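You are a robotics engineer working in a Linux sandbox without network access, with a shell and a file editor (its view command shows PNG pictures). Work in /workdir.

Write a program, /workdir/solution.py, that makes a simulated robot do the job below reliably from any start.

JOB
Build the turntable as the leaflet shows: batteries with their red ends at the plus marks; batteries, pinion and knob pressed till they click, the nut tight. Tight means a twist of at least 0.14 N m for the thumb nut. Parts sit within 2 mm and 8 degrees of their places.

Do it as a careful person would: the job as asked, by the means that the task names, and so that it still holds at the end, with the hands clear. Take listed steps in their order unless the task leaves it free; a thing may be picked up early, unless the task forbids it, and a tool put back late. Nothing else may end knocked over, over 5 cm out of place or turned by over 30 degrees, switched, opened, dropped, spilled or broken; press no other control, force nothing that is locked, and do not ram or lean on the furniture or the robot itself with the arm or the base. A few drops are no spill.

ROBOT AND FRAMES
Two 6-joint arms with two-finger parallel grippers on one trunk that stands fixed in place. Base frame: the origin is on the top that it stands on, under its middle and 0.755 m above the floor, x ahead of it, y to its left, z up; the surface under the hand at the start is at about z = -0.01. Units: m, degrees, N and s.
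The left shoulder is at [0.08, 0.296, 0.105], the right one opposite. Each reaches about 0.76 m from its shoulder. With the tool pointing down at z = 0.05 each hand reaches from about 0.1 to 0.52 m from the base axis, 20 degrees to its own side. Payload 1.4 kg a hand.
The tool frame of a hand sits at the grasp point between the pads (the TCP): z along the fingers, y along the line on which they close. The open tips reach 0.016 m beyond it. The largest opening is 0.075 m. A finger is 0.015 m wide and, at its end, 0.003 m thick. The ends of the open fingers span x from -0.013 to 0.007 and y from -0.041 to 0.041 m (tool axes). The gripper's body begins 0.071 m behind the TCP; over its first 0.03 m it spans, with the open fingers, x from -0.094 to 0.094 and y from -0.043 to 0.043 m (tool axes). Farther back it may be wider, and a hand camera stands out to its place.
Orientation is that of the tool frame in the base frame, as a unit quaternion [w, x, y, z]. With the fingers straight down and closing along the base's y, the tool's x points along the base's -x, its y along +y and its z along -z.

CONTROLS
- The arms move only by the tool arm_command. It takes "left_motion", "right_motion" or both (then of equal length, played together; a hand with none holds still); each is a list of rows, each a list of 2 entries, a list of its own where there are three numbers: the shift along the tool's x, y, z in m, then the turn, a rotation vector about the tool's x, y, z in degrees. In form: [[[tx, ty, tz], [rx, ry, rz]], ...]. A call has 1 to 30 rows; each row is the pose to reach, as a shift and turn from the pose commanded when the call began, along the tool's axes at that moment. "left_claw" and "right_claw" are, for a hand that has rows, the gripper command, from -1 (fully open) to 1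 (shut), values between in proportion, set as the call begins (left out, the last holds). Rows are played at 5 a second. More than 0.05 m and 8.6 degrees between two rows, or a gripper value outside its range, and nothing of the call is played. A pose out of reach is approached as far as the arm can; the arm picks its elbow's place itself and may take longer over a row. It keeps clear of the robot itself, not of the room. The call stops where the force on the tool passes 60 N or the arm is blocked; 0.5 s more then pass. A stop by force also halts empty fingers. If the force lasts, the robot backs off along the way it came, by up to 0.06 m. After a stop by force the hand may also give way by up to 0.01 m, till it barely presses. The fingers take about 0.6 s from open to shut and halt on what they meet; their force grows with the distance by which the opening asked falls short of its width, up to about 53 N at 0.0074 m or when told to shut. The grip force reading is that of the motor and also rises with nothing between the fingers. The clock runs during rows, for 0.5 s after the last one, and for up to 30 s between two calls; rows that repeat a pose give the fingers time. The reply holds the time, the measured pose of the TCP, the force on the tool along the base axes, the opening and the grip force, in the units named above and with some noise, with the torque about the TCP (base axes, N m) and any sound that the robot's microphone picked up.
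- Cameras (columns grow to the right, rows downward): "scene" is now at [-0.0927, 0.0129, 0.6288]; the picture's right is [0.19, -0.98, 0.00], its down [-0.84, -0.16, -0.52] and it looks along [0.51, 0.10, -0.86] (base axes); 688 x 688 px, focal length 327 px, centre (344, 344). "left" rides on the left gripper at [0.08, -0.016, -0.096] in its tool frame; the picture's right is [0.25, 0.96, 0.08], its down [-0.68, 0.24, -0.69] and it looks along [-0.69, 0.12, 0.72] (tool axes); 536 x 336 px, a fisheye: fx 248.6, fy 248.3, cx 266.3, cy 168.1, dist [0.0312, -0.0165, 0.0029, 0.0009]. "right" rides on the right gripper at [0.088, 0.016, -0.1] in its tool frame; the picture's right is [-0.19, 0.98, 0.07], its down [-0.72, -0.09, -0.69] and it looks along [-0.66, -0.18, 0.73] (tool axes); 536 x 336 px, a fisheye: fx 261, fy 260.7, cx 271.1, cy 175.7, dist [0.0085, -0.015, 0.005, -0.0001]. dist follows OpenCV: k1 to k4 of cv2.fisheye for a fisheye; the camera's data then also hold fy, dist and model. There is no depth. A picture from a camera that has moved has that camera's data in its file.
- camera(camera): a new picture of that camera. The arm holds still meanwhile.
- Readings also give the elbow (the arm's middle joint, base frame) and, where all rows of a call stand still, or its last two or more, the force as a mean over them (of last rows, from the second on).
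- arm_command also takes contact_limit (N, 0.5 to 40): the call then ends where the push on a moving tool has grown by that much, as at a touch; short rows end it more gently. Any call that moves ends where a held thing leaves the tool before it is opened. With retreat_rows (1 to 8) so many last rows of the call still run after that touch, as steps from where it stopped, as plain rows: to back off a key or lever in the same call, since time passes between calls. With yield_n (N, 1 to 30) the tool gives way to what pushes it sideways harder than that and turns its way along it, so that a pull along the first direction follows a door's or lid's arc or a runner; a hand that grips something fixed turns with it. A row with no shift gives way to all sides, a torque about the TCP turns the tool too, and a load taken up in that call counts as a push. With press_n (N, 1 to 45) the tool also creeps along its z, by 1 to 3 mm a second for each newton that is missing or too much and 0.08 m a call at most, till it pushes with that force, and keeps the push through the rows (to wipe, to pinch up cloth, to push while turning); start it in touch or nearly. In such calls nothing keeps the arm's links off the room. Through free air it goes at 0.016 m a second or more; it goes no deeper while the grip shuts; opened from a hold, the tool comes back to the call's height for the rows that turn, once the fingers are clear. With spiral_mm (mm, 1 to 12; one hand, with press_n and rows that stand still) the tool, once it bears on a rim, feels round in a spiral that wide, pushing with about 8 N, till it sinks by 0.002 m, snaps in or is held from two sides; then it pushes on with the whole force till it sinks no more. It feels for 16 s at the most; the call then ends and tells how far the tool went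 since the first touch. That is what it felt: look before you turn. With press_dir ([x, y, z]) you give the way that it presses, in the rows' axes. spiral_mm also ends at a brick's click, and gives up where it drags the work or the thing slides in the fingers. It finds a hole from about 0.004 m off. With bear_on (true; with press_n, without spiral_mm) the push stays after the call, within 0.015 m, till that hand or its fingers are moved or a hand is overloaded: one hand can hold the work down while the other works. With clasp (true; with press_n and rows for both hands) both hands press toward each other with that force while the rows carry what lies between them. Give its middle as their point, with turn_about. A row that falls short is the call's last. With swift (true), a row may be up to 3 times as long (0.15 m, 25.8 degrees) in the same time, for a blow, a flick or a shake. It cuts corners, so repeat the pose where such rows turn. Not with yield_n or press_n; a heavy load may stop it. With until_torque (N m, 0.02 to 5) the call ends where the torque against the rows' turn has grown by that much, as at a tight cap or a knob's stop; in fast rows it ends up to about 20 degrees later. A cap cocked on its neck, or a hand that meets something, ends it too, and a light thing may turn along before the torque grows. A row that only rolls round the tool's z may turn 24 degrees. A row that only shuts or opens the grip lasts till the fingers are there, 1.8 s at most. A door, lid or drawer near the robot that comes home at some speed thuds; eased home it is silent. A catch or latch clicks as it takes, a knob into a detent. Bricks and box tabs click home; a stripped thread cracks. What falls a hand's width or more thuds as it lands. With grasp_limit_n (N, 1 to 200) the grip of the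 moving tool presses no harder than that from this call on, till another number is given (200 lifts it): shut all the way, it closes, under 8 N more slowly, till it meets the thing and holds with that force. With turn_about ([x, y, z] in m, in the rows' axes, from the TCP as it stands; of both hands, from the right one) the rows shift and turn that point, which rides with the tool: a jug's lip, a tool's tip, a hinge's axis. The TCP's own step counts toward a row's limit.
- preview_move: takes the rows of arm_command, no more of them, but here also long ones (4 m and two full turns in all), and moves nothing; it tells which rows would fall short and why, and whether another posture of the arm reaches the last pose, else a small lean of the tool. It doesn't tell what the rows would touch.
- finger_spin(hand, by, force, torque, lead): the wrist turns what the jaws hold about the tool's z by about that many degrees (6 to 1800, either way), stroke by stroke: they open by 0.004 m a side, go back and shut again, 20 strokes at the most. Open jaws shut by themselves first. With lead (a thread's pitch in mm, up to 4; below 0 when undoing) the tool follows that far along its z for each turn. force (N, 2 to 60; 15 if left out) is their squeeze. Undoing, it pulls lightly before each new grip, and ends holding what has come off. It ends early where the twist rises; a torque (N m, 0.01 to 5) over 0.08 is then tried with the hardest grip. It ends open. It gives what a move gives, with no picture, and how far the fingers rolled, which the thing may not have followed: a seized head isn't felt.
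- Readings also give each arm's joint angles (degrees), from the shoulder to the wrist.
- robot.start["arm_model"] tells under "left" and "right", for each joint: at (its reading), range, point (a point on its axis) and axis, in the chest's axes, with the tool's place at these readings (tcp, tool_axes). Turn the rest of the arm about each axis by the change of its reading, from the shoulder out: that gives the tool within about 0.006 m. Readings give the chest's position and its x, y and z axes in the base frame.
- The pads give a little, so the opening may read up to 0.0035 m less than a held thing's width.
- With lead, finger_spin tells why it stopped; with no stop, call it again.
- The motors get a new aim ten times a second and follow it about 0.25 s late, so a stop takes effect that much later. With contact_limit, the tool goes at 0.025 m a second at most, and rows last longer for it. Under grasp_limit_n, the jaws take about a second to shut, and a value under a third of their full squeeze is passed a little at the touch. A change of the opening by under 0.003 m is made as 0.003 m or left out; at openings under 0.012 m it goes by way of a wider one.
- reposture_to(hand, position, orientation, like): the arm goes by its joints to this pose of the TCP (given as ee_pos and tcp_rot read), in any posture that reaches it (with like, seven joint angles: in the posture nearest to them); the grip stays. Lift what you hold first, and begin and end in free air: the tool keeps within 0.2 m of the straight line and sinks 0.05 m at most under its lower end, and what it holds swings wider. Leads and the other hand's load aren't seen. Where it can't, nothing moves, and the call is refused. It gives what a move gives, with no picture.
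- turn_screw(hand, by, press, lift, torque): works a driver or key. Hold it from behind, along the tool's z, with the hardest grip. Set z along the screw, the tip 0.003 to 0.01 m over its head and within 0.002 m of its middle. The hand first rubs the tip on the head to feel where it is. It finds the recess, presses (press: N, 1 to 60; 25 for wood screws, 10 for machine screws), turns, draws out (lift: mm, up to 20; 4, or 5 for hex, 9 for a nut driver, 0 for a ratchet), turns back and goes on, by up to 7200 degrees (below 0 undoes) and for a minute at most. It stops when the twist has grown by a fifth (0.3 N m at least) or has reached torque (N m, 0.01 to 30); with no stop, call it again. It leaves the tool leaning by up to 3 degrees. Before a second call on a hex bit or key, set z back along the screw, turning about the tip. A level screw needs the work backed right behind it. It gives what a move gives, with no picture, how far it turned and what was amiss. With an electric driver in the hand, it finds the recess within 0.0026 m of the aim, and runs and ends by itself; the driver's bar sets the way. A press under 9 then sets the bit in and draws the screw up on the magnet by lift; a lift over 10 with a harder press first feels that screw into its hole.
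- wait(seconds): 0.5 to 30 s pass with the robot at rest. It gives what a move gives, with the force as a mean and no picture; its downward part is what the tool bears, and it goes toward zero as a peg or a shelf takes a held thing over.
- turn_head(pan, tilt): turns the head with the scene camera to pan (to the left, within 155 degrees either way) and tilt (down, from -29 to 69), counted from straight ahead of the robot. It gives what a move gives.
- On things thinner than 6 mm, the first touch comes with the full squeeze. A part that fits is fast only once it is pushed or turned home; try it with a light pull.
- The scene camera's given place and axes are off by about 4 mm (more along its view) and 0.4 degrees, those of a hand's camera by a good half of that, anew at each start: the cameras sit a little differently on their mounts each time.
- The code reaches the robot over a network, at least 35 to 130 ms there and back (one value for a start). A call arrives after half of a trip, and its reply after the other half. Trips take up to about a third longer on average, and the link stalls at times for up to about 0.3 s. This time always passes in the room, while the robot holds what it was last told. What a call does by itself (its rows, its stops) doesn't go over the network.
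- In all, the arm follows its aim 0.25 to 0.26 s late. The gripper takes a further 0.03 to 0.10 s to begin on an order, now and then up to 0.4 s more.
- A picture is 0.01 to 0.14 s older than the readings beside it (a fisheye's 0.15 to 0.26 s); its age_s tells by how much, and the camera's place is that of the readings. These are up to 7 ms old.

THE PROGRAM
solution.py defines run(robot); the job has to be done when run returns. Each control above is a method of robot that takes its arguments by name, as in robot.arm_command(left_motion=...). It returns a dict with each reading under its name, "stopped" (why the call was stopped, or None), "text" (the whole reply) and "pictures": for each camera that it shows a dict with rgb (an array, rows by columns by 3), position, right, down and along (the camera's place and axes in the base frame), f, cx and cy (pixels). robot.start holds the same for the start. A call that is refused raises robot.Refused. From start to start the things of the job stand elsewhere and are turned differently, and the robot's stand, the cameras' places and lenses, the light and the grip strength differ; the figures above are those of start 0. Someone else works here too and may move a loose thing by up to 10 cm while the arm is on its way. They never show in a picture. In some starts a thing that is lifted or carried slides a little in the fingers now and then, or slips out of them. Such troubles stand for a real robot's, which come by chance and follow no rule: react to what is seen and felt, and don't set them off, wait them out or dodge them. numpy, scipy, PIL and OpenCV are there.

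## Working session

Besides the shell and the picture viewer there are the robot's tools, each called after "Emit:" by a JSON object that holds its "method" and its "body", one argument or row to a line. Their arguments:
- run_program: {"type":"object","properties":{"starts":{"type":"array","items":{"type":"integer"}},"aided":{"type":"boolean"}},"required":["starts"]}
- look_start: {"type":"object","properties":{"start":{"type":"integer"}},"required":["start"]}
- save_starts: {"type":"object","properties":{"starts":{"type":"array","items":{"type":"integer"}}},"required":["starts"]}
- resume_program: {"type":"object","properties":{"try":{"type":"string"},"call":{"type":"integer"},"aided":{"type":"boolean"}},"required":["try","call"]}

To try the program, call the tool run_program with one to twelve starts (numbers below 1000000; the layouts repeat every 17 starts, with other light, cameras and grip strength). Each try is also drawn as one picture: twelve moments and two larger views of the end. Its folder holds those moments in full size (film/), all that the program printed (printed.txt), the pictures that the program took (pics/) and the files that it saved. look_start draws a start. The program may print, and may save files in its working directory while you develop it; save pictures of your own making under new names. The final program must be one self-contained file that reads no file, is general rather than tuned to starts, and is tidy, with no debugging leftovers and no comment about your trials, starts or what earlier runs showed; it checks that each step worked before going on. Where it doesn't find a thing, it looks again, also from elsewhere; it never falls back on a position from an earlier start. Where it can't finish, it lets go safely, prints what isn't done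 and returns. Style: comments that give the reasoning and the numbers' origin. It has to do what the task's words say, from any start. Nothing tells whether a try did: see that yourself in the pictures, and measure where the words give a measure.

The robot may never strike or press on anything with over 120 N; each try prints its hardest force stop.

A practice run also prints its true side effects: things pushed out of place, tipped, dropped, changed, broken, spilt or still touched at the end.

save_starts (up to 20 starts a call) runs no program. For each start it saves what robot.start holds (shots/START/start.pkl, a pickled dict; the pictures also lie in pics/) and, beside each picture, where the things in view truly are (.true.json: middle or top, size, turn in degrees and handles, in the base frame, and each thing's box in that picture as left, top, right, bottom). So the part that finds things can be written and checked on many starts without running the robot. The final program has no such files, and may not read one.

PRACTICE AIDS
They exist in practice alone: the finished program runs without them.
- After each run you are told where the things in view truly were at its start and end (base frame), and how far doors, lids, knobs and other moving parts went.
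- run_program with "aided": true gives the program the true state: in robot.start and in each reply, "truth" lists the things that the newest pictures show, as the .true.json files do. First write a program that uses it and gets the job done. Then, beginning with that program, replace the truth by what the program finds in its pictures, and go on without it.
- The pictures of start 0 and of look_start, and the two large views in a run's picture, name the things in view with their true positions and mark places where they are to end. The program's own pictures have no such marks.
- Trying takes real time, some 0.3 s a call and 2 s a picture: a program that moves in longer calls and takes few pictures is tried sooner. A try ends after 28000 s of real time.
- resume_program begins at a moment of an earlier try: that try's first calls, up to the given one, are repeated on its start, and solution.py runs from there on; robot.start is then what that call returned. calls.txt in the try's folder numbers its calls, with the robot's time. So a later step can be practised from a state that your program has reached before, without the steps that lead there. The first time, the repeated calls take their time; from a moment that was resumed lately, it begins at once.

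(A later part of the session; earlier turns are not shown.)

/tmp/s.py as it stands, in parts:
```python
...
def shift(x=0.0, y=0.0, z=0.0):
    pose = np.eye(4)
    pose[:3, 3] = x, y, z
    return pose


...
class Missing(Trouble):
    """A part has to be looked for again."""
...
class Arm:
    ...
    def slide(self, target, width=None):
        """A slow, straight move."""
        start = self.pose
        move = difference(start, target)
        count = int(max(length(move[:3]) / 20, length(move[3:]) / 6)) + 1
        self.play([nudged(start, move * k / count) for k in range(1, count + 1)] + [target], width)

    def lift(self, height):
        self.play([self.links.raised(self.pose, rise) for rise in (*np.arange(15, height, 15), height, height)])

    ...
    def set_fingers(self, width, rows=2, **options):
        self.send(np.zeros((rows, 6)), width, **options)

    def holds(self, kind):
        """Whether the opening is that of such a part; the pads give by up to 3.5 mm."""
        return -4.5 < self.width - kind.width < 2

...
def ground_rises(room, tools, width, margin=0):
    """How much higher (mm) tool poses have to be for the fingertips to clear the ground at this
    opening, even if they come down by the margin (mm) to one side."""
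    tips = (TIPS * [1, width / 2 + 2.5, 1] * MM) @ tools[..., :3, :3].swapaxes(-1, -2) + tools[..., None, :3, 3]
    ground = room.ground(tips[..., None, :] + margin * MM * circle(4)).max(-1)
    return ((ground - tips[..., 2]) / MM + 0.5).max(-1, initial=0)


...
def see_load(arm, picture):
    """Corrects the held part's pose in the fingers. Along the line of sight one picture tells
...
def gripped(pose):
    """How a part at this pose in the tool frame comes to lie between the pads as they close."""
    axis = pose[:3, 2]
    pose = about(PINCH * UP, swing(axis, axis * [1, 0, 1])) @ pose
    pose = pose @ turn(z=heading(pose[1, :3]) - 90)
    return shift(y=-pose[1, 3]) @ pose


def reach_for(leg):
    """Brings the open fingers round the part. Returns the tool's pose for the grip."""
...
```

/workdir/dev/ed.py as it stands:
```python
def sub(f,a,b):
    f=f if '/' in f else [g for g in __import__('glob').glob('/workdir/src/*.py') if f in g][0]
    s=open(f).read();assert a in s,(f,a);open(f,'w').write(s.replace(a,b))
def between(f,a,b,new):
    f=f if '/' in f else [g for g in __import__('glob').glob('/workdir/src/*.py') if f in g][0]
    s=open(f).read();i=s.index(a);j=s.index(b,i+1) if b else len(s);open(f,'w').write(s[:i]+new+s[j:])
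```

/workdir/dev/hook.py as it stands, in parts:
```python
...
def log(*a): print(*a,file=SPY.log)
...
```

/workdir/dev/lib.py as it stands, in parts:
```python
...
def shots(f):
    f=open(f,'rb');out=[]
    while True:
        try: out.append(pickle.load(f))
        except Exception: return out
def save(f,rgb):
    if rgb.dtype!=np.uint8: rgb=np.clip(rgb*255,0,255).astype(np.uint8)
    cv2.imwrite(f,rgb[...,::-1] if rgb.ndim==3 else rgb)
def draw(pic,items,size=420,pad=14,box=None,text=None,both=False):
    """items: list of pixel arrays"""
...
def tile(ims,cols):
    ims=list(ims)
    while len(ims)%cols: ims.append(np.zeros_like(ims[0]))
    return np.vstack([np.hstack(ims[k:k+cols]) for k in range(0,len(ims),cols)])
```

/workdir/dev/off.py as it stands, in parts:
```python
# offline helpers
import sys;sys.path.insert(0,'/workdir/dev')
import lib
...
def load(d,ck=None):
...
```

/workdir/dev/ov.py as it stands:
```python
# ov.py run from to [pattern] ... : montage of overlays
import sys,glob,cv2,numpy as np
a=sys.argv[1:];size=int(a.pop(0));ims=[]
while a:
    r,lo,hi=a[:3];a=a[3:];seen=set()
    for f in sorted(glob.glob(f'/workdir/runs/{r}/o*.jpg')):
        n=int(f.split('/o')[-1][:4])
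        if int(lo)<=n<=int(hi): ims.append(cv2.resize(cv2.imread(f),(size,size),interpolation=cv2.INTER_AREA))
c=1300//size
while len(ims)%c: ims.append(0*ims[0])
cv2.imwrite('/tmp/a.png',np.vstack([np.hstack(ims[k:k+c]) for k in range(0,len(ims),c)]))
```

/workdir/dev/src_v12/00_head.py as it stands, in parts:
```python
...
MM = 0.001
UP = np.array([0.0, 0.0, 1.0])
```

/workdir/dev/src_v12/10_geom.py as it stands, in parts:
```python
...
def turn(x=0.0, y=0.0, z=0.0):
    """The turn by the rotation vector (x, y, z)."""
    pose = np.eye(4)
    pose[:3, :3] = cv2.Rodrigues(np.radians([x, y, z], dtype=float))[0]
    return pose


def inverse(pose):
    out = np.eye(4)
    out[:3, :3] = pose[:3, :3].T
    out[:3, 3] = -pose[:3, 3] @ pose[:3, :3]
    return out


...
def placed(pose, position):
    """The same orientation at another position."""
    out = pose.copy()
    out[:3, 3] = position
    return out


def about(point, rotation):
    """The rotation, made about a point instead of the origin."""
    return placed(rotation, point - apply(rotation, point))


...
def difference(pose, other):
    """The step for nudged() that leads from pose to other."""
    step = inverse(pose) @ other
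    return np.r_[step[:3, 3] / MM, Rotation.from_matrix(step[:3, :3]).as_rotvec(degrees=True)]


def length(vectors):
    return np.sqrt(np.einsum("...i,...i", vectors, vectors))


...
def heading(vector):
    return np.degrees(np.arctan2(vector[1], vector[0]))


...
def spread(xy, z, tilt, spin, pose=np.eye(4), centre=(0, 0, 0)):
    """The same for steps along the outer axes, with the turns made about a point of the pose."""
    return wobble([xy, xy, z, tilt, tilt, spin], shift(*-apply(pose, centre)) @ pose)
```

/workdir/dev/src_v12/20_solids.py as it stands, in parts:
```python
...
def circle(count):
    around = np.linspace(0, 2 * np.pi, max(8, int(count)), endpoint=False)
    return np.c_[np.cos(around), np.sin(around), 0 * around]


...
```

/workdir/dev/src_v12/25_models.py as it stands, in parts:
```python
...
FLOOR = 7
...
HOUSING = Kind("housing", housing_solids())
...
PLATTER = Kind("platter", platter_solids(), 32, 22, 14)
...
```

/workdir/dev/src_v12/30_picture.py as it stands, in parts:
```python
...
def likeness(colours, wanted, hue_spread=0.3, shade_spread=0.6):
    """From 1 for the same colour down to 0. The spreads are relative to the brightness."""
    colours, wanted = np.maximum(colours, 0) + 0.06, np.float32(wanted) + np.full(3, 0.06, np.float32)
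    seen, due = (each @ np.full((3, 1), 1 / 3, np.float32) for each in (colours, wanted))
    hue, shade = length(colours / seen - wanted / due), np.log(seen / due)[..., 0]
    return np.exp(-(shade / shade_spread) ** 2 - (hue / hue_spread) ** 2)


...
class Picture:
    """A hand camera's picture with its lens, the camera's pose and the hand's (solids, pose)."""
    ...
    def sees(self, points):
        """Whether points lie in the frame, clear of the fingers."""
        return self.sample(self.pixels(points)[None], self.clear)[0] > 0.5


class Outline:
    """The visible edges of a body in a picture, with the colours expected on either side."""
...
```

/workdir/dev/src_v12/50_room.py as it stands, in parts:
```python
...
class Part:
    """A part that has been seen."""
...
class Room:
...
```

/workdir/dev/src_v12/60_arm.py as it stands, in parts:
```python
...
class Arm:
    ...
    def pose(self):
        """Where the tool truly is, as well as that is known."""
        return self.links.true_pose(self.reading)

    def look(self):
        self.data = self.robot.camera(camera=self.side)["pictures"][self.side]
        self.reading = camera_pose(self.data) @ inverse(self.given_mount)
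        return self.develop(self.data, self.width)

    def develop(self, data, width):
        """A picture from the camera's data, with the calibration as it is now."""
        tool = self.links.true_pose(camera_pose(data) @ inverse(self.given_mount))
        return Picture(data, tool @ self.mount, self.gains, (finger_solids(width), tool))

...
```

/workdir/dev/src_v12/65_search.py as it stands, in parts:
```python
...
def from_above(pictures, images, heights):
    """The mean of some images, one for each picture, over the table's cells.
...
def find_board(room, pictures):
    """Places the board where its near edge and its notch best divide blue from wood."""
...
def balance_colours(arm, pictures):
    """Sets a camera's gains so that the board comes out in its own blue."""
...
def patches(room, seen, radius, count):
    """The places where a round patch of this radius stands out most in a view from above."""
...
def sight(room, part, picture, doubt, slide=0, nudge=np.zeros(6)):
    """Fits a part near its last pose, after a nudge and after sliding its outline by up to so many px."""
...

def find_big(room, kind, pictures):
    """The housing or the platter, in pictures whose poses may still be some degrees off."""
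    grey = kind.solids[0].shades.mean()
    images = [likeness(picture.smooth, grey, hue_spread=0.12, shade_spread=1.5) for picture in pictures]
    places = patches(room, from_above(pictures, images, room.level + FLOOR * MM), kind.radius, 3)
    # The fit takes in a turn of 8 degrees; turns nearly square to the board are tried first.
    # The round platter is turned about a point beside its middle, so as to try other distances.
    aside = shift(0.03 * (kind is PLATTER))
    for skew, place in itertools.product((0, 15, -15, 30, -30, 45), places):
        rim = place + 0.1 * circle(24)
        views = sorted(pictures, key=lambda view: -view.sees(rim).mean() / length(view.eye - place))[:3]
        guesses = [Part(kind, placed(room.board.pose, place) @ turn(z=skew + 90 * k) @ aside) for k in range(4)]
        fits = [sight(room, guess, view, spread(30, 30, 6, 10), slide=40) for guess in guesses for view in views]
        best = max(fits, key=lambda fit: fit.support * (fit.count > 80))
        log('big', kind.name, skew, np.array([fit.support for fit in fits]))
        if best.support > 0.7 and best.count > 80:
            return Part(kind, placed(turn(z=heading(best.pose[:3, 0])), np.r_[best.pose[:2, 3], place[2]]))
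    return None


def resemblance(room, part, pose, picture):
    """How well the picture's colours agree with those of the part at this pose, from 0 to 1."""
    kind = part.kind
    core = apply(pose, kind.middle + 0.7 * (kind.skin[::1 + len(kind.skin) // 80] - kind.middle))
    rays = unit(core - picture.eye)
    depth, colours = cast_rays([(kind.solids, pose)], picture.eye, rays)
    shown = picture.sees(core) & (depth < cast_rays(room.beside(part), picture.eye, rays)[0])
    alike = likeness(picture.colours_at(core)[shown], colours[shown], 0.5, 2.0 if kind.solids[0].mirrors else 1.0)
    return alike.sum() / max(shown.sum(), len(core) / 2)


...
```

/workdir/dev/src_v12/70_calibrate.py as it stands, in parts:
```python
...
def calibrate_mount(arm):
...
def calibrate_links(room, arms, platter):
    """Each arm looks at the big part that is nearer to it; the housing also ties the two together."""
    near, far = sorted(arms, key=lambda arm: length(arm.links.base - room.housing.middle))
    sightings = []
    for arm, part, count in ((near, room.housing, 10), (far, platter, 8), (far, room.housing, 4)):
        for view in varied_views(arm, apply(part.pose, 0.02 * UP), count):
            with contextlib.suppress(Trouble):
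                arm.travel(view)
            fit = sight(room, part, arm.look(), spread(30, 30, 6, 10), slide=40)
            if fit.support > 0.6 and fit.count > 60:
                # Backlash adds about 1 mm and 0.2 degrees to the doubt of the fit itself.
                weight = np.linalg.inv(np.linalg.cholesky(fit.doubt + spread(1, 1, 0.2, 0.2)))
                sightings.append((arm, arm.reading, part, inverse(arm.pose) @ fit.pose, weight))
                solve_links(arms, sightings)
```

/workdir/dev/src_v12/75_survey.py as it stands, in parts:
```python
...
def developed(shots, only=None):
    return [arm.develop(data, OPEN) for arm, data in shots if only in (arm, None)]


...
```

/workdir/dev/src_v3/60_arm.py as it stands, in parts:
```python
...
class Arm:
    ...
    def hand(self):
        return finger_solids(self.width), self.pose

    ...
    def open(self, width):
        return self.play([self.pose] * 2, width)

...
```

View /tmp/a.png

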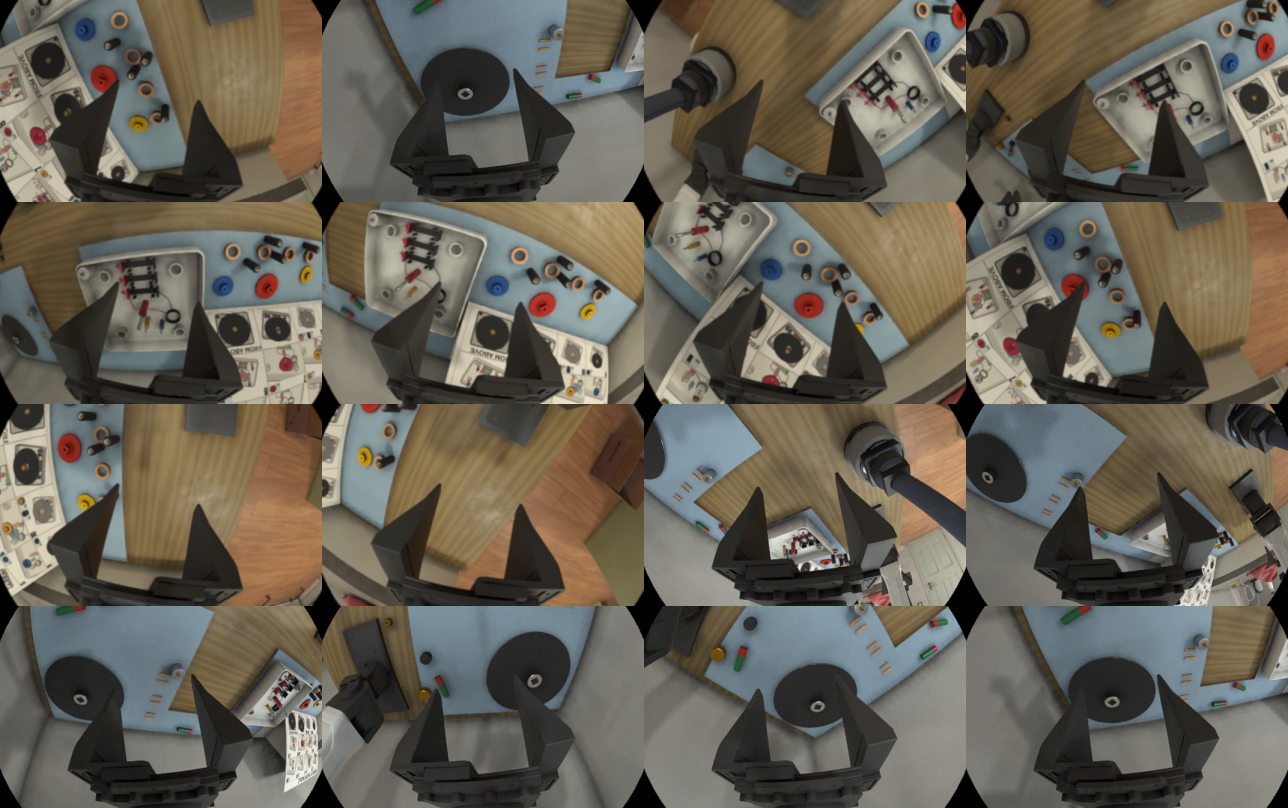

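```bash
cd /workdir; cat > dev/big.py <<'E'
import sys;sys.path.insert(0,'/workdir/dev')
from off import *
def first_shots(d,n):
    f=open(d+'/shots.pk','rb');return [pickle.load(f) for _ in range(n)]
def bearings(d,n=16):
    sh=first_shots(d,n);room=Room();arms=[]
    class R: start=None
    for side in('left','right'):
        s=[s for s in sh if s['cam']==side][0];R.start=dict(s['read'],pictures={side:s});a=Arm(R,side,room);arms.append(a)
        a.look=lambda a=a,s=s:a.develop(s,a.width);calibrate_mount(a);del a.look;a.robot=None
    arms[0].other,arms[1].other=arms[::-1];A={a.side:a for a in arms}
    S=[(A[s['cam']],s) for s in sh[2:n]];find_board(room,developed(S))
    for a in arms: balance_colours(a,developed(S,a))
    return room,arms,developed(S)
E
cat > /tmp/t2.py <<'E'
import sys;sys.path.insert(0,'/workdir/dev')
from big import *
room,arms,pics=bearings('/workdir/runs/058_start231')
print(room.board.pose[:3,3],heading(room.board.pose[:3,0]),arms[0].gains)
kind=HOUSING;grey = kind.solids[0].shades.mean()
images = [likeness(p.smooth, grey, hue_spread=0.12, shade_spread=1.5) for p in pics]
places = patches(room, from_above(pics, images, room.level + FLOOR * MM), kind.radius, 3);print(places)
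place=places[0];rim = place + 0.1 * circle(24)
views = sorted(pics, key=lambda view: -view.sees(rim).mean() / length(view.eye - place))[:3]
ims=[]
for v in views:
    g=Part(kind, placed(room.board.pose, place));f=sight(room,g,v,spread(30,30,6,10),slide=40);print(f.support,difference(g.pose,f.pose))
    ims.append(draw(v,[Outline(v,kind.solids,f.pose).pixels],size=430))
    for k in range(3):
        g.pose=f.pose;f=sight(room,g,v,spread(30,30,6,10),slide=40);print('  ',f.support,difference(g.pose,f.pose))
save('/tmp/a.png',tile(ims,3))
E
python /tmp/t2.py; for f in runs/05[0-8]_*/log.txt; do echo $f $(grep -c "^big housing" $f) $(grep "^big housing" $f | tail -1 | cut -c12-36) '|' $(grep -c "^big platter" $f) $(grep -c "^links" $f); done | sed 's/runs.//;s/.log.txt//'
```

```text
[0.36 0.12 0.  ] -5.249999999999999 [1.15 1.19 1.41]
[array([0.35, 0.15, 0.  ]), array([ 0.4 , -0.38,  0.  ]), array([ 0.02, -0.33, -0.01])]
0.3290229885057471 [-11.62 -15.84   2.22  -1.     1.38  -0.79]
   0.43905635648754915 [-23.99   2.43  -0.04   3.31   0.84   3.44]
   0.6214196762141968 [-2.9  -1.29  3.12 -5.1  -5.33 -1.57]
   0.7712177121771218 [-1.09 -0.69  2.27 -2.6  -1.05 -0.3 ]
0.38976857490864797 [-25.53  17.9    1.73   2.92   3.71   1.29]
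   0.8238512035010941 [  1.73  -0.55   7.72  -3.45 -10.58  -0.08]
   0.8271334792122538 [ 0.01 -0.02  0.02 -0.01 -0.   -0.01]
   0.824945295404814 [ 0.   -0.   -0.02 -0.   -0.01  0.01]
0.36363636363636365 [-4.34  1.92  5.64  1.37  2.85  3.42]
   0.37561576354679804 [-29.8    2.85  -5.71   4.71   6.36   1.17]
   0.36764705882352944 [-0.28  0.17  0.18  0.55 -0.31 -0.09]
   0.36752136752136755 [ 0.19  0.   -0.1  -0.01  0.07 -0.  ]
050_start62 1 0 [0.29 0.88 0.42 0.31 0 | 1 22
050_start63 1 0 [0.85 0.84 0.84 0.32 0 | 1 22
050_start65 1 0 [0.86 0.84 0.82 0.42 0 | 1 22
050_start66 1 0 [0.79 0.83 0.82 0.18 0 | 1 22
050_start72 1 0 [0.84 0.84 0.8 0.29 0 | 1 22
050_start74 1 0 [0.89 0.45 0.35 0.31 0 | 1 22
050_start75 1 0 [0.79 0.85 0.79 0.28 0 | 1 22
050_start80 1 0 [0.84 0.84 0.86 0.24 0 | 1 22
050_start81 1 0 [0.82 0.79 0.76 0.43 0 | 1 22
051_start166 1 0 [0.77 0.85 0.77 0.37 0 | 1 22
051_start182 1 0 [0.82 0.8 0.8 0.27 0 | 1 22
051_start19 1 0 [0.82 0.85 0.86 0.2 0 | 1 22
051_start199 1 0 [0.86 0.84 0.86 0.29 0 | 1 22
051_start25 1 0 [0.79 0.81 0.89 0.3 0 | 1 22
051_start27 1 0 [0.81 0.34 0.83 0.28 0 | 1 22
051_start79 1 0 [0.35 0.84 0.9 0.29 0 | 1 22
052_start35 1 0 [0.83 0.76 0.77 0.3 0 | 1 22
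052_start36 1 0 [0.49 0.68 0.87 0.34 0 | 1 22
052_start50 2 0 [0.72 0.73 0.61 0.36 0 | 1 22
052_start67 1 0 [0.83 0.82 0.78 0.36 0 | 1 22
052_start84 1 0 [0.83 0.77 0.76 0.3 0 | 1 22
053_start206 1 0 [0.81 0.82 0.81 0.27 0 | 1 22
053_start208 1 0 [0.86 0.83 0.78 0.39 0 | 1 22
053_start211 1 0 [0.82 0.82 0.86 0.25 0 | 1 22
053_start212 1 0 [0.78 0.78 0.81 0.26 0 | 1 22
053_start213 1 0 [0.77 0.78 0.8 0.24 0 | 1 22
053_start215 1 0 [0.87 0.35 0.85 0.39 0 | 1 22
054_start211 0 | 0 0
055_start200 1 0 [0.86 0.76 0.84 0.37 0 | 1 22
055_start201 1 0 [0.82 0.83 0.82 0.31 0 | 1 22
055_start202 1 0 [0.82 0.8 0.83 0.25 0 | 1 22
055_start209 1 0 [0.87 0.8 0.9 0.33 0 | 1 22
055_start216 1 0 [0.84 0.78 0.86 0.27 0 | 1 22
055_start224 1 0 [0.8 0.88 0.89 0.34 0 | 1 22
055_start228 1 0 [0.82 0.83 0.85 0.31 0 | 1 22
056_start224 0 | 0 0
058_start217 1 0 [0.85 0.74 0.77 0.26 0 | 1 22
058_start218 1 0 [0.83 0.8 0.81 0.22 0 | 2 22
058_start223 1 0 [0.83 0.86 0.85 0.2 0 | 1 22
058_start226 1 0 [0.81 0.78 0.81 0.33 0 | 1 22
058_start229 1 0 [0.81 0.82 0.76 0.28 0 | 1 22
058_start230 1 0 [0.79 0.82 0.82 0.29 0 | 2 22
058_start231 54 45 [0.08 0.19 0.13 0.06 | 3 0
058_start232 1 0 [0.32 0.82 0.38 0.26 0 | 1 22
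058_start233 1 0 [0.82 0.82 0.82 0.26 0 | 1 22
058_start245 1 0 [0.84 0.82 0.84 0.26 0 | 1 22
```

View /tmp/a.png

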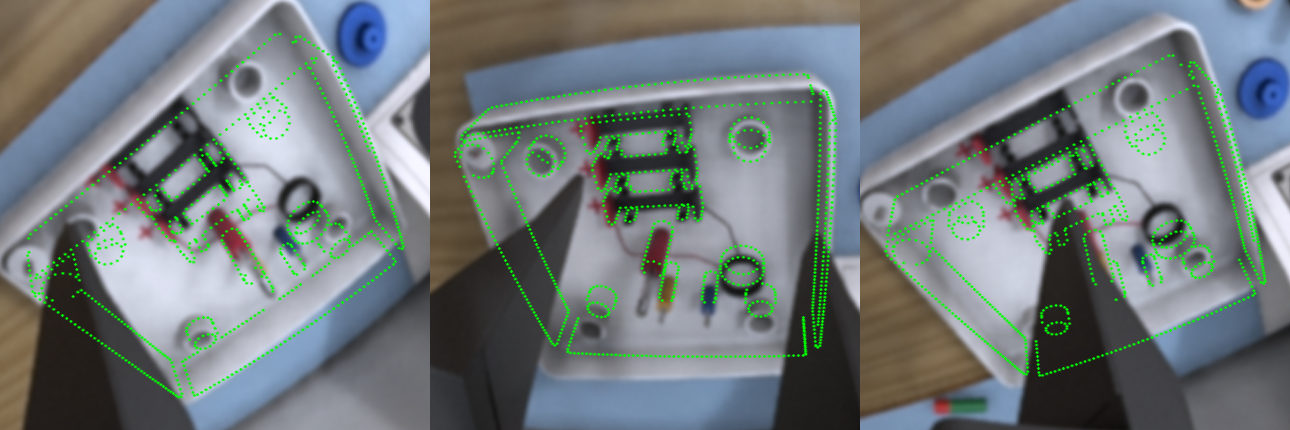

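```bash
cd /workdir; python - <<'E'
import sys;sys.path.insert(0,'dev')
from ed import *
between('65_','def find_big','def resemblance','''def sight_big(room, part, picture):
    """Fits a big part that may be some centimetres and degrees off. A fit that has caught only some of
    the edges, with a support from 0.3 to 0.7, is mostly a better start for another."""
    doubt = spread(30, 30, 6, 10)
    fits = [sight(room, part, picture, doubt, 40)]
    while len(fits) < 4 and 0.3 < fits[-1].support < 0.7:
        fits.append(sight(room, part, picture, doubt, 40, difference(part.pose, fits[-1].pose)))
    return max(fits, key=lambda fit: fit.support)


def find_big(room, kind, pictures):
    """The housing or the platter, in pictures whose poses may still be some degrees off."""
    grey = kind.solids[0].shades.mean()
    images = [likeness(picture.smooth, grey, hue_spread=0.12, shade_spread=1.5) for picture in pictures]
    places = patches(room, from_above(pictures, images, room.level + FLOOR * MM), kind.radius, 3)
    # The fit takes in a turn of 8 degrees; turns nearly square to the board are tried first.
    skews, sides = ((0,), (0,)) if kind is PLATTER else ((0, 15, -15, 30, -30, 45), (0, 90, 180, 270))
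    for skew, side, place, aside in itertools.product(skews, sides, places, (0, *0.03 * circle(4))):
        rim = place + 0.1 * circle(24)
        views = sorted(pictures, key=lambda view: -view.sees(rim).mean() / length(view.eye - place))[:3]
        guess = Part(kind, placed(room.board.pose, place + aside) @ turn(z=skew + side))
        best = max((sight_big(room, guess, view) for view in views), key=lambda fit: fit.support * (fit.count > 80))
        log('big', kind.name, skew, side, aside, round(best.support, 2))
        if best.support > 0.7 and best.count > 80:
            return Part(kind, placed(turn(z=heading(best.pose[:3, 0])), np.r_[best.pose[:2, 3], place[2]]))
    return None


''')
sub('70_','sight(room, part, arm.look(), spread(30, 30, 6, 10), slide=40)','sight_big(room, part, arm.look())')
E
cat > /tmp/t3.py <<'E'
import sys;sys.path.insert(0,'/workdir/dev')
from big import *
import io
rng=np.random.default_rng(int(sys.argv[1]))
ds=[d for d in sorted(glob.glob('/workdir/runs/05[0-8]_*')) if os.path.exists(d+'/shots.pk') and not any(k in d for k in('054_','056_'))][int(sys.argv[1])::2]
for d in ds:
    room,arms,pics=bearings(d);out=[]
    for trial in range(3):
        if trial:
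            e=rng.normal(size=3)*2.5
            P=[]
            for p in pics:
                q=Picture.__new__(Picture);q.__dict__=dict(p.__dict__);T=p.hand[1]@about(-0.1*UP,turn(*e))@inverse(p.hand[1]);q.pose=T@p.pose;q.eye=q.pose[:3,3];q.hand=(p.hand[0],T@p.hand[1]);P.append(q)
            find_board(room,P)
        else: P=pics
        for kind in (HOUSING,PLATTER):
            lib.SPY.log=io.StringIO();t=time.process_time();h=find_big(room,kind,P);L=lib.SPY.log.getvalue().strip().split('\n')
            out.append(f"{len(L)}/{L[-1].split()[-1]}"+('' if h else 'FAIL')+(f"({h.pose[0,3]*1e3:.0f},{h.pose[1,3]*1e3:.0f})" if h and (trial==0 or len(L)>1) else ''))
    print(d[14:],*out,flush=True)
E
(timeout 560 python /tmp/t3.py 0 > /tmp/o0 2>&1 &) ; timeout 560 python /tmp/t3.py 1 > /tmp/o1 2>&1; sleep 8; cat /tmp/o0 /tmp/o1
```

```text
050_start62 1/0.88(304,156) 1/0.93(421,-340) 1/0.87 1/0.94 1/0.81 1/0.93
050_start65 1/0.86(291,206) 1/0.98(371,-321) 1/0.86 1/0.97 1/0.86 1/0.96
050_start72 1/0.85(295,197) 1/0.99(393,-340) 1/0.85 10/0.98(384,-311) 1/0.85 1/0.99
050_start75 1/0.85(266,215) 1/0.99(426,-270) 1/0.85 1/1.0 1/0.85 1/0.99
050_start81 1/0.82(338,156) 1/0.98(362,-362) 1/0.82 1/0.98 1/0.82 1/0.97
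051_start182 1/0.81(259,196) 1/0.99(336,-347) 1/0.81 1/0.98 1/0.81 1/0.98
051_start199 1/0.87(266,205) 1/1.0(331,-345) 1/0.86 1/0.99 1/0.86 1/1.0
051_start27 1/0.83(328,187) 1/0.99(379,-341) 1/0.83 1/0.99 1/0.83 1/1.0
052_start35 1/0.83(325,135) 1/0.99(426,-354) 1/0.83 1/0.99 1/0.83 1/0.99
052_start50 1/0.85(297,175) 1/0.96(390,-339) 1/0.84 1/0.96 1/0.82 1/0.97
052_start84 1/0.83(301,177) 1/0.98(389,-339) 1/0.77 1/0.98 1/0.83 1/0.98
053_start208 1/0.86(300,200) 1/0.93(392,-333) 1/0.86 1/0.92 1/0.83 1/0.92
053_start212 1/0.81(319,178) 1/0.98(400,-341) 1/0.81 1/0.98 1/0.8 1/0.98
053_start215 1/0.87(303,156) 1/0.97(423,-340) 1/0.87 1/0.95 1/0.88 1/0.96
055_start201 1/0.83(292,205) 1/0.97(370,-320) 1/0.85 1/0.97 1/0.85 1/0.97
055_start209 1/0.9(296,145) 1/0.97(404,-389) 1/0.87 1/0.97 1/0.87 1/0.98
055_start224 1/0.89(305,154) 1/0.97(441,-351) 1/0.89 1/0.99 1/0.88 1/0.98
058_start217 1/0.85(338,156) 1/0.97(361,-362) 1/0.85 1/0.98 1/0.85 1/0.97
058_start223 1/0.85(266,226) 1/0.98(368,-297) 1/0.86 1/0.96 1/0.85 1/0.96
058_start229 1/0.82(310,170) 1/0.94(397,-342) 1/0.82 1/0.96 1/0.82 1/0.96
058_start231 1/0.82(328,167) 1/0.99(389,-352) 1/0.85 1/0.99 1/0.85 1/0.99
058_start233 1/0.82(266,204) 1/0.98(331,-347) 1/0.82 1/0.98 1/0.82 1/0.98
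050_start63 1/0.85(260,196) 1/0.99(331,-346) 1/0.85 1/0.98 1/0.85 1/0.98
050_start66 1/0.83(284,214) 1/1.0(425,-289) 1/0.83 1/1.0 1/0.83 1/0.99
050_start74 1/0.89(321,197) 1/0.99(449,-314) 1/0.89 1/1.0 1/0.89 1/0.99
050_start80 1/0.86(267,203) 1/0.99(331,-346) 1/0.84 1/0.98 1/0.84 1/0.99
051_start166 1/0.85(339,156) 1/0.99(355,-367) 1/0.85 1/0.99 1/0.85 1/0.98
051_start19 1/0.86(266,226) 1/0.97(367,-298) 1/0.82 1/0.96 1/0.86 1/0.98
051_start25 1/0.88(310,162) 1/0.99(400,-339) 1/0.89 1/0.99 1/0.89 1/0.99
051_start79 1/0.84(305,165) 1/0.95(423,-340) 1/0.9 1/0.98 1/0.85 1/0.98
052_start36 1/0.85(272,222) 1/0.97(367,-297) 1/0.87 1/0.97 1/0.87 1/0.97
052_start67 1/0.83(300,178) 1/0.96(390,-336) 1/0.83 1/0.96 1/0.87 1/0.96
053_start206 1/0.82(267,226) 1/0.98(367,-299) 1/0.84 1/0.98 1/0.82 1/0.98
053_start211 1/0.86(271,217) 1/0.99(426,-272) 1/0.86 1/0.99 1/0.86 1/1.0
053_start213 1/0.79(272,198) 1/0.99(427,-291) 1/0.8 1/0.99 1/0.8 1/1.0
055_start200 1/0.85(338,156) 1/0.96(361,-361) 1/0.85 1/0.95 1/0.85 1/0.95
055_start202 1/0.83(279,220) 1/0.98(426,-288) 1/0.83 1/0.99 1/0.83 1/0.99
055_start216 1/0.86(266,204) 1/0.98(332,-345) 1/0.86 1/0.97 1/0.86 1/0.97
055_start228 1/0.88(271,218) 1/1.0(421,-291) 1/0.87 1/0.99 1/0.87 1/0.99
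058_start218 1/0.82(291,205) 1/0.98(373,-328) 1/0.81 1/0.98 1/0.83 1/0.97
058_start226 1/0.81(298,156) 1/0.94(404,-390) 1/0.82 1/0.93 1/0.82 1/0.92
058_start230 1/0.82(286,208) 1/0.95(419,-300) 1/0.82 1/0.96 1/0.82 1/0.96
058_start232 1/0.82(304,165) 1/0.99(395,-341) 10/0.76(277,138) 1/0.99 1/0.88 1/0.99
058_start245 1/0.84(270,217) 1/0.97(421,-293) 1/0.84 1/0.97 1/0.84 1/0.97
```

```bash
cd /workdir; python dev/build.py /tmp/s.py; W=190 dev/odd 058 | grep -v "^thumb nut.*TIGHT" | head -90
```

```text
undefined set() unused set()
unused in outline {'eye'}
2380 lines
== 058_start217
ends-0.0/0.7 ends-0.3/0.8 ends-0.3/0.7 ends-0.5/0.9 ends-0.5/0.5 ends-0.7/0.9 ends-0.3/0.9 ends0.3/1.0 ends0.1/1.0 ends0.7/0.9
battery #252 m.68 m.01 TROUBLE the battery isn't where it was
battery #270 m.93 m.71 TROUBLE the battery leaves the hand less room than it seemed
motor #345 m.71 m.64 g g g rel0.8 P2 low-0.0 SEAT0.4/0.88 load0.71 hous0.69
pinion #394 m.65 m.54 g g rel0.3 P5 low-0.1 <snap F16.2> load0.50 hous0.71
ball post #690 m.68 m.73 g TROUBLE the ball post isn't where it was ends-0.0/0.7 ends-0.5/0.9 ends-0.5/0.7 ends-0.6/0.8
ball post #736 m.7 m.76 g TROUBLE the ball post isn't where it was ball post 0 0.48; ball post 1 0.49; ball post 2 0.52; ends0.0/0.7 ends-0.4/0.9 ends-0.4/0.7 ends-0.7/0.9
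ball post #788 m.74 m.67 g OOR#809 rel4.5 down9.1 m.3 TROUBLE the ball post isn't where it was ends0.4/0.9 ends0.4/1.0 ends0.6/0.8 load0.48
speed knob #981 m.86 m.66 g g g rel0.4 down2.1 m.98 load0.83
speed knob #1037 m.94 m.88 g rel5.7 P1 low3.1 <snap F20.3> load0.50 hous0.63
CHECKPOINT thumb nut 1104 t 1622.5 cpu 309 15:34:01
== 058_start218
battery #140 m.64 m.69 g rel6.5 P1 low7.0 <snap F19.1> load0.67 hous0.77
motor #310 m.76 m.57 g g g rel0.2 P1 low0.8 SEAT0.1/0.8 load0.65 hous0.75
platter #694 m.95 m.92 g TROUBLE stopped in row 5 (left hand): the held thing left the tool; the commanded pose is 
CHECKPOINT thumb nut 887 t 1154.5 cpu 178 15:26:30
== 058_start223
battery #239 m.88 m.65 g g g rel2.5 down4.3 m.91 load0.92
thumb nut #753 m.82 m.83 g TROUBLE the thumb nut isn't where it was
CHECKPOINT thumb nut 859 t 1192.1 cpu 168 15:25:01
== 058_start226
ball post 0 0.57; ball post 1 0.75;
motor #267 m.61 m.67 g rel3.5 P2 low3.4 low3.4 low3.4 low3.6 low3.5 SEAT0.0/0.9 load0.75 hous0.70
platter #661 m.89 m.95 g g g rel0.2 P2 low0.4 SEAT0.3/0.84 load0.84 hous0.52
CHECKPOINT thumb nut 804 t 1133.2 cpu 198 15:28:30
== 058_start229
motor #343 m.76 m.71 g g g rel0.3 P1 low0.5 SEAT0.2/0.9 load0.74 hous0.74
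ball post #672 m.7 m.8 TROUBLE the ball post leaves the hand less room than it seemed
ball post #679 m.8 m.78 g g g rel0.3 P2 low-0.0 SEAT0.0/0.76 load0.50 hous0.68
CHECKPOINT thumb nut 830 t 1110.5 cpu 183 15:24:16
== 058_start230
battery #172 m.88 m.8 g g g rel1.4 P1 low5.7 <snap F14.1> load0.70 hous0.80
pinion #312 m.76 m.74 g rel1.1 P10 low-0.2 <snap F15.8> load0.70 hous0.74
platter #639 m.49 m.02 TROUBLE the platter isn't where it was
CHECKPOINT thumb nut 799 t 1062.6 cpu 153 15:25:19
== 058_start231
Traceback (most recent call last):
None
== 058_start232
battery 1 0.76;
battery #179 m.89 m.63 g TROUBLE stopped in row 5 (left hand): the held thing left the tool; the commanded pose is 
motor #307 m.23 TROUBLE the motor isn't where it was
CHECKPOINT thumb nut 874 t 1251.7 cpu 201 15:28:29
== 058_start233
ball post 0 0.46; OOR#139 ball post 1 0.58; ends0.1/0.6 ends0.2/0.9 ends0.3/0.6 ends0.3/0.7 ends0.6/0.6
battery #262 m.95 m.68 g rel0.8 <snap F7.3> P1 low-0.0 load0.68 hous0.76
red gear #459 m.69 m.66 g TROUBLE stopped in row 2 (left hand): the force on the tool passed its limit at 60 N (the 
ball post #678 m.76 m.9 g rel13.7 down1.1 m.88 load0.81
speed knob #836 m.97 m.99 g rel0.3 P2 low1.1 <snap | stops so far: 1, the ha F15.4> load0.92 hous0.56
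thumb nut #878 m.7 m.77 g g g rel3.6 down2.3 m.52 load0.77
CHECKPOINT thumb nut 932 t 1363.0 cpu 252 15:30:35
== 058_start245
thumb nut 1 0.62;
battery #137 m.74 m.8 TROUBLE the battery leaves the hand less room than it seemed
pinion #445 m.73 m.51 g rel0.3 P5 low-0.4 <snap F34.4> load0.47 hous0.72
platter #971 m.93 m.97 g g g rel0.1 P2 low0.4 SEAT0.3/0.82 load0.84 hous0.70
CHECKPOINT thumb nut 1088 t 1304.5 cpu 216 15:28:35
```

```bash
cd /workdir; W=190 dev/tr 058_start233 1 16 6; echo; dev/lg 058_start217 700 716 150; echo ...;  dev/lg 058_start217 796 824 150; python dev/ov.py 260 058_start217 690 830 058_start233 459 480
```

```text
 #458 t756.9 l 4 [0.5 -0.7 -45. ] -> [299.9 193.4 99.4] F [-0.4, 0.1, -0.7] w 21.0 0.1 
SEAT yellow gear [-0.15 -0.08 -0.12] [-0.54 1.5 0. ] 0.68 94
CHECKPOINT red gear 459 t 756.9 cpu 161 15:16:29
plan red gear [245.24 450.67 8.79] 1 3.3 [[245.0, 451.0, 0.0], (0, 0.0, 16.0), [268.0, 191.0, 46.0]]
first grasp 0.1 z [0. 0. -1.] y [-0.99 0.12 -0. ] 28
 #460 t763.2 l 21 [203. 185. 19.2] {'claw': 0.25} -> [203.4 449. 85.6] F [-0.3, 0.1, 0.8] w 28.0 0.1 
loose red gear [0.24 1.63 -0.65] [-0.08 -0.13 -0.52] 0.78 148 mark 0.69
 #462 t764.6 l 3 [-4.6 -46.7 20. ] -> [247.3 444.4 66.5] F [-1.0, 0.9, -0.8] w 28.0 0.0 
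loose red gear [0.41 -0.97 0.65] [0.09 0.08 -1.23] 0.78 160 mark 0.66
cramp 0.0 0.0 2.0
 #464 t766.0 l 3 [-2.9 -3.4 26.6] -> [252.8 447.7 41. ] F [0.7, 0.3, 1.9] w 28.0 0.1 
 #465 t767.0 l 2 [2.7 1.7 1.7] -> [250.6 445.5 38.8] F [0.8, 0.3, 0.9] w 28.0 0.1 
 #466 t768.1 l 2 [-0.1 -0.2 8.7] -> [251.1 445.5 32.1] F [-0.8, 0.7, -0.1] w 28.0 0.0 
 #467 t769.1 l 2 [0.2 0.4 6. ] -> [250.1 446.2 25.6] F [-2.7, -1.2, -1.4] w 28.0 0.1 
at grasp [-0.37 -0.55 1.35 0.07 0.09 -0.17] 0.0
 #469 t770.2 l 5 [0. 0. 0.] {'claw': 1.0} -> [250.6 446.7 27.3] F [-1.1, -1.2, 0.5] w 13.3 53.7 stopped in row 2 (left hand): the force on the tool passed its limit at 60 N (the readings are
TROUBLE stopped in row 2 (left hand): the force on the tool passed its limit at 60 N (the readings are from after the stop); the commanded pose is now the measured one
 #470 t771.7 l 4 [1.3 0.1 -40. ] -> [249.7 445.8 64. ] F [0.2, -0.2, -1.3] w 13.3 54.0 stops so far: 1, the hardest at 60 N
CHECKPOINT red gear 470 t 771.7 cpu 162 15:16:43
plan red gear [245.3 451.52 9.24] 1 4.3 [[245.0, 452.0, 0.0], (0, 0.0, 16.0), [268.0, 191.0, 46.0]]
first grasp 1.1 z [-0. 0. -1.] y [-0.99 0.15 0. ] 28
 #471 t773.0 l 3 [1.3 48.2 -22.2] {'claw': 0.25} -> [204.4 455.8 88.7] F [1.3, -0.1, -0.1] w 28.3 0.0 stops so far: 1, the hardest at 60 N
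loose red gear [-4.06 -5.18 -1. ] [-0.44 0.39 0.85] 0.79 150 mark 0.69

 #700 t1009.0 l 2 [-0.1 1. 0.3] -> [211. 471.1 32.9] F [1.0, 0.4, 1.1] w 49.0 0.1 
 #701 t1010.0 l 2 [-0.9 -0.2 -1. ] -> [210.6 472.2 32.9] F [1.0, 1.4, 0.6] w 49.0 0.0 
 #702 t1011.0 l 2 [4.7 3.4 11.3] -> [210.8 472.6 22.6] F [-0.1, -0.3, 1.6] w 49.0 0.0 
 #703 t1012.0 l 2 [2.9 1.2 5.7] -> [210.1 470.6 16.6] F [-1.0, -0.3, 3.1] w 49.0 0.1 
at grasp [0.25 0.06 -0.16 -0.24 0.15 -0.06] 6.4
 #705 t1013.0 l 2 [0.6 0.7 2.2] {'claw': -0.2} -> [210.7 471.5 15.8] F [-2.4, 0.1, 4.2] w 44.9 0.0 
 #706 t1014.0 l 2 [1. 0.1 1.8] {'claw': -0.09} -> [211. 471.8 14.8] F [-1.7, -0.3, 6.4] w 40.8 0.0 
 #707 t1015.0 l 2 [1.4 -0. 1.4] {'claw': 0.01} -> [211.1 472.2 14.1] F [-1.3, 0.6, 8.1] w 36.7 0.0 
 #708 t1016.0 l 2 [1.8 -0.2 1.4] {'claw': 0.12} -> [210.8 472.4 13.2] F [-1.7, -1.2, 7.6] w 32.5 0.0 
 #709 t1016.9 l 2 [1.6 -0.6 1.4] {'claw': 0.23} -> [211. 473. 12.6] F [-2.1, -0.8, 7.2] w 28.4 0.0 
 #710 t1017.9 l 2 [2.3 -0.9 1.4] {'claw': 0.33} -> [211.5 471.6 11.9] F [-4.6, -1.4, 7.4] w 25.7 0.8 
 #711 t1018.9 l 2 [1.6 0.5 1.3] {'claw': 0.44} -> [211.7 471.5 12. ] F [-5.3, -0.3, 9.9] w 23.5 23.7 
 #712 t1019.9 l 2 [2. 1. 1.9] {'claw': 0.55} -> [211.5 471.4 11.8] F [-5.5, 0.4, 13.4] w 22.8 48.2 
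 #713 t1021.4 l 5 [0. 0. 0.] {'claw': 1.0} -> [211.5 471.2 11.8] F [-5.6, 1.4, 12.1] w 22.6 48.1 
 #714 t1022.8 l 3 [0. 0. 0.] {'claw': -0.32} -> [216.2 464.4 15.9] F [-4.5, -1.7, 17.5] w 49.0 0.0 
 #715 t1023.8 l 2 [-0.5 8.6 -0.9] -> [215.8 465.1 15.9] F [-2.0, -4.5, 16.5] w 48.8 0.0 
 #716 t1025.5 l 5 [0. 0. 0.] {'claw': 1.0} -> [210.5 470.8 11.8] F [-4.4, -0.8, 11.6] w 22.4 52.0 
...
 #796 t1208.0 l 2 [5.4 1.3 14.1] -> [213.1 478.4 35.6] F [-0.9, -0.2, 0.2] w 49.0 0.1 
 #797 t1209.0 l 2 [1.5 0.5 2.5] -> [213. 477.2 31.6] F [-0.1, -0.7, 0.0] w 49.0 0.0 
 #798 t1210.0 l 2 [-1. 0.4 -0.9] -> [213. 477.2 31.6] F [-1.5, -0.1, 0.4] w 49.0 0.1 
 #799 t1211.0 l 2 [5.2 4.1 11.2] -> [213.7 479.2 20.5] F [0.3, -0.3, 1.2] w 49.0 0.0 
 #800 t1212.0 l 2 [3.8 0.8 4.6] -> [212.6 477. 15.2] F [-0.1, 0.5, 3.0] w 49.0 0.1 
at grasp [0.41 -1.39 -0.37 0.18 0.27 0.56] 5.2
 #802 t1213.0 l 2 [0.6 2. 2.3] {'claw': -0.2} -> [212.7 478. 14.3] F [-1.0, -2.0, 2.6] w 44.9 0.0 
 #803 t1214.0 l 2 [0.7 0.9 2. ] {'claw': -0.09} -> [213.2 479.3 13.7] F [-2.4, -2.7, 5.9] w 40.6 0.0 
 #804 t1215.0 l 2 [1.8 0. 1.8] {'claw': 0.01} -> [213.9 480.3 12.7] F [-2.4, -1.6, 7.7] w 36.6 0.1 
 #805 t1216.0 l 2 [2.7 -0.6 1.1] {'claw': 0.12} -> [213.4 481.5 12.2] F [-2.6, -2.1, 8.0] w 33.3 0.0 
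 #806 t1217.0 l 2 [3.1 -1.8 1.4] {'claw': 0.23} -> [213.9 480.1 11.6] F [-4.2, 0.7, 9.1] w 29.6 1.2 
 #807 t1217.9 l 2 [2.7 -0.4 1.2] {'claw': 0.33} -> [214.9 479. 12. ] F [-3.1, 0.9, 9.4] w 25.2 3.3 
 #808 t1219.4 l 2 [3.2 1.3 1.6] {'claw': 0.44} -> [214.3 478.3 11.8] F [-5.1, -0.9, 12.8] w 23.6 25.7 
 #809 t1220.2 l 2 [2.6 1.8 2.2] {'claw': 0.55} -> [214.2 478. 11.8] F [-6.0, -0.1, 12.7] w 23.0 48.5 left hand out of reach, approached as far as the 
 #810 t1221.8 l 5 [0. 0. 0.] {'claw': 1.0} -> [214.2 477.8 11.8] F [-6.5, -0.2, 14.2] w 22.6 46.2 
 #811 t1223.2 l 3 [0. 0. 0.] {'claw': -0.32} -> [217.2 470.8 14.6] F [-3.4, -2.5, 16.3] w 49.0 0.1 
 #812 t1224.1 l 2 [-0.4 8.9 -0.8] -> [216.6 471.3 14.4] F [-2.2, -2.8, 16.0] w 48.8 0.1 
 #813 t1225.9 l 5 [0. 0. 0.] {'claw': 1.0} -> [211.3 469.7 11.9] F [-3.7, -1.7, 14.2] w 15.0 52.0 
 #814 t1227.5 l 5 [-21.4 -14.7 -42.8] -> [205.7 473.8 43. ] F [-0.1, -0.1, -1.7] w 15.0 52.7 
slid? 0.5 42 [-4.98 -0.63 -0.08 -0.15 0.52 0.18]
load ball post [-17.83 -0.73 37.84] [0.67 0. -0.74] [0. 0. 0. 0. 0. 0.] 0.5 42
release 4.5 [94.31 32.33 105.4 78.01 -24.04 29.72]
 #816 t1231.8 l 17 [15.8 53.2 -68.2] -> [137.6 510.4 85.8] F [0.2, -3.6, -0.8] w 15.0 51.8 
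slid? 0.48 42 [0. 0. 0. 0. 0. 0.]
load ball post [-17.76 -0.73 37.91] [0.67 0. -0.74] [-0.09 -0. -0. 0.02 0.04 0. ] 0.48 42
 #818 t1233.1 l 3 [-14.7 4.8 20.7] -> [135.3 507.5 62.1] F [-0.6, -0.9, 1.0] w 15.0 51.2 
 #819 t1234.1 l 2 [-11.2 -1.5 12.5] -> [135.4 507.8 45.2] F [-0.1, 0.9, -0.2] w 15.0 51.4 
 #820 t1235.0 l 2 [-1.7 -0.1 1.8] -> [135.3 507.4 44.2] F [-0.1, 0.8, 2.5] w 15.0 51.8 
 #821 t1236.0 l 2 [-1.7 -0.1 1.8] -> [135.3 507.5 44.1] F [-0.2, -1.6, 2.9] w 15.0 52.2 
 #822 t1237.0 l 2 [2.6 0.2 -2.9] -> [135.5 507.4 44.3] F [0.2, 0.5, 1.2] w 15.0 52.4 
down [-0.65 -0.71 9.08]
 #823 t1238.4 l 3 [0. 0. 0.] {'claw': 0.2} -> [135.6 506.9 43.2] F [-0.1, -0.6, 0.1] w 29.9 0.1 
 #824 t1239.8 l 4 [30. 1.6 -32. ] -> [135.5 508.4 85.3] F [0.3, 4.5, -0.4] w 29.9 0.1 
```

View /tmp/a.png

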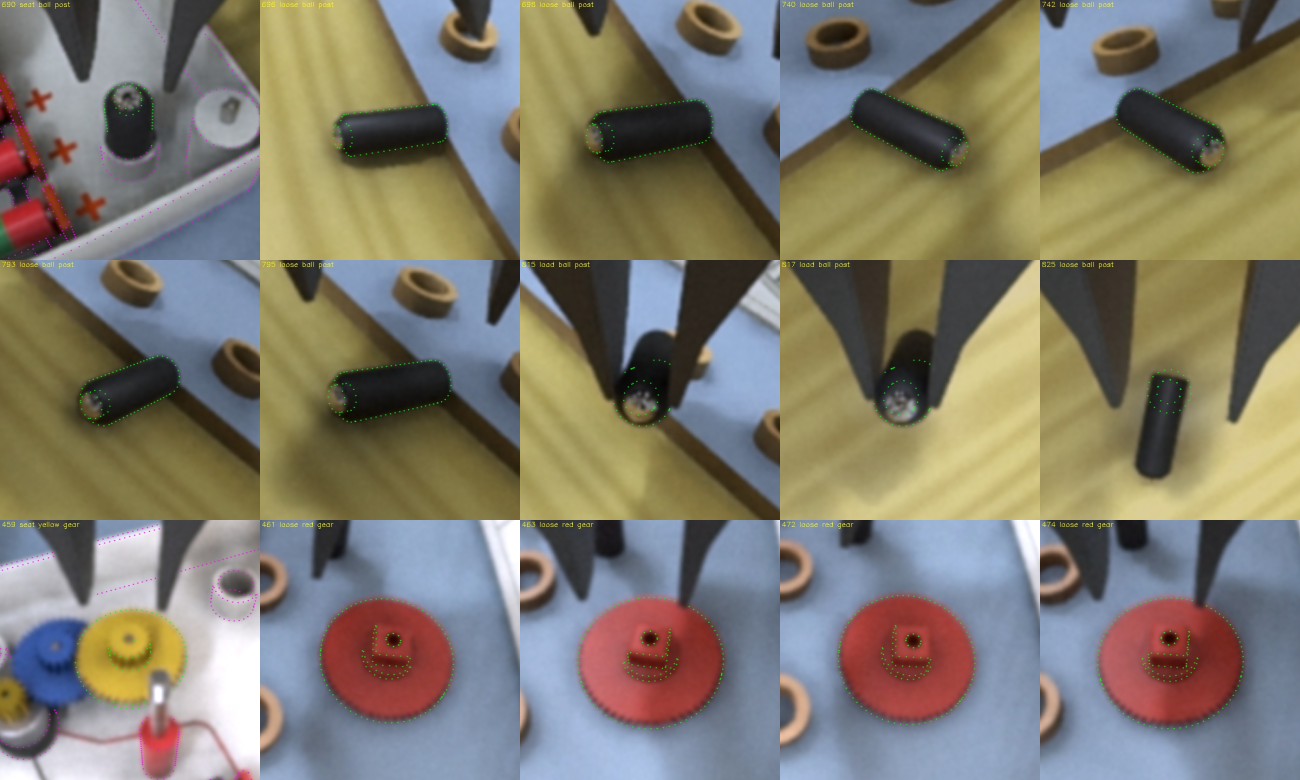

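```bash
cd /workdir; python - <<'E'
import sys;sys.path.insert(0,'dev')
from ed import *
between('85_','def pick_up','def best_release','''def close_on(leg, tool):
    """Shuts the fingers on the part, with the tool at this pose."""
    arm, part, room, kind = leg.arm, leg.part, leg.arm.room, leg.part.kind
    if ground_rises(room, leg.tool, leg.opening) > 0.5 or abs(tool[:3, 1] @ part.pose[:3, 2]) > 0.25:
        # The fingers close step by step, so that the hand has time to sink and the part to turn.
        for width in np.arange(kind.width + 1, leg.opening - 3, 4)[::-1]:
            arm.slide(shift(z=(ground_rises(room, leg.tool, width) - 1.5) * MM) @ tool, width=width)
    arm.set_fingers(0, rows=5)
    if arm.width > kind.width + 2:
        # The fingertips may have caught a wider step just below.
        arm.set_fingers(leg.opening, rows=3)
        arm.slide(shift(z=3 * MM) @ tool)
        arm.set_fingers(0, rows=5)
    if not arm.holds(kind):
        raise Missing(part, "isn't between the fingers")


def pick_up(leg):
    arm, room = leg.arm, leg.arm.room
    room.failed.append(leg.tool)
    tool = reach_for(leg)
    try:
        close_on(leg, tool)
    except Trouble:
        # The hand is about to be drawn back, and mustn't take the part along unawares.
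        arm.set_fingers(leg.opening)
        raise
    room.failed.pop()
    arm.held = leg.part
    arm.grip = arm.first_grip = gripped(inverse(arm.pose) @ leg.part.pose)
    arm.lift(50)
    see_load(arm, arm.look())


''')
E
python dev/build.py /tmp/s.py; python - <<'E'
import json,glob,collections
T=collections.defaultdict(set)
for f in glob.glob('/workdir/shots/*/pics/*.true.json')+glob.glob('/workdir/shots/*/*.true.json'):
    s=int(''.join(c for c in f.split('/')[3] if c.isdigit()))
    d=json.load(open(f));d=d if isinstance(d,list) else d.get('things',d)
    T[s%17]
    for t in d:
        if abs(t.get('tilt',0))>4 and 'leaflet' not in t['name']: T[s%17].add((t['name'],round(t['tilt']/5)*5))
for k in sorted(T): print(k,sorted(T[k]))
E
```

```text
undefined set() unused set()
unused in outline {'eye'}
2390 lines
0 [('ball post', 90)]
1 []
3 []
4 [('thumb nut', 25)]
5 []
6 [('battery', 20)]
7 []
9 [('battery', 15)]
11 []
12 [('ball post', 90)]
13 [('ball post', 90), ('battery', 20), ('speed knob', 90)]
14 []
15 []
```

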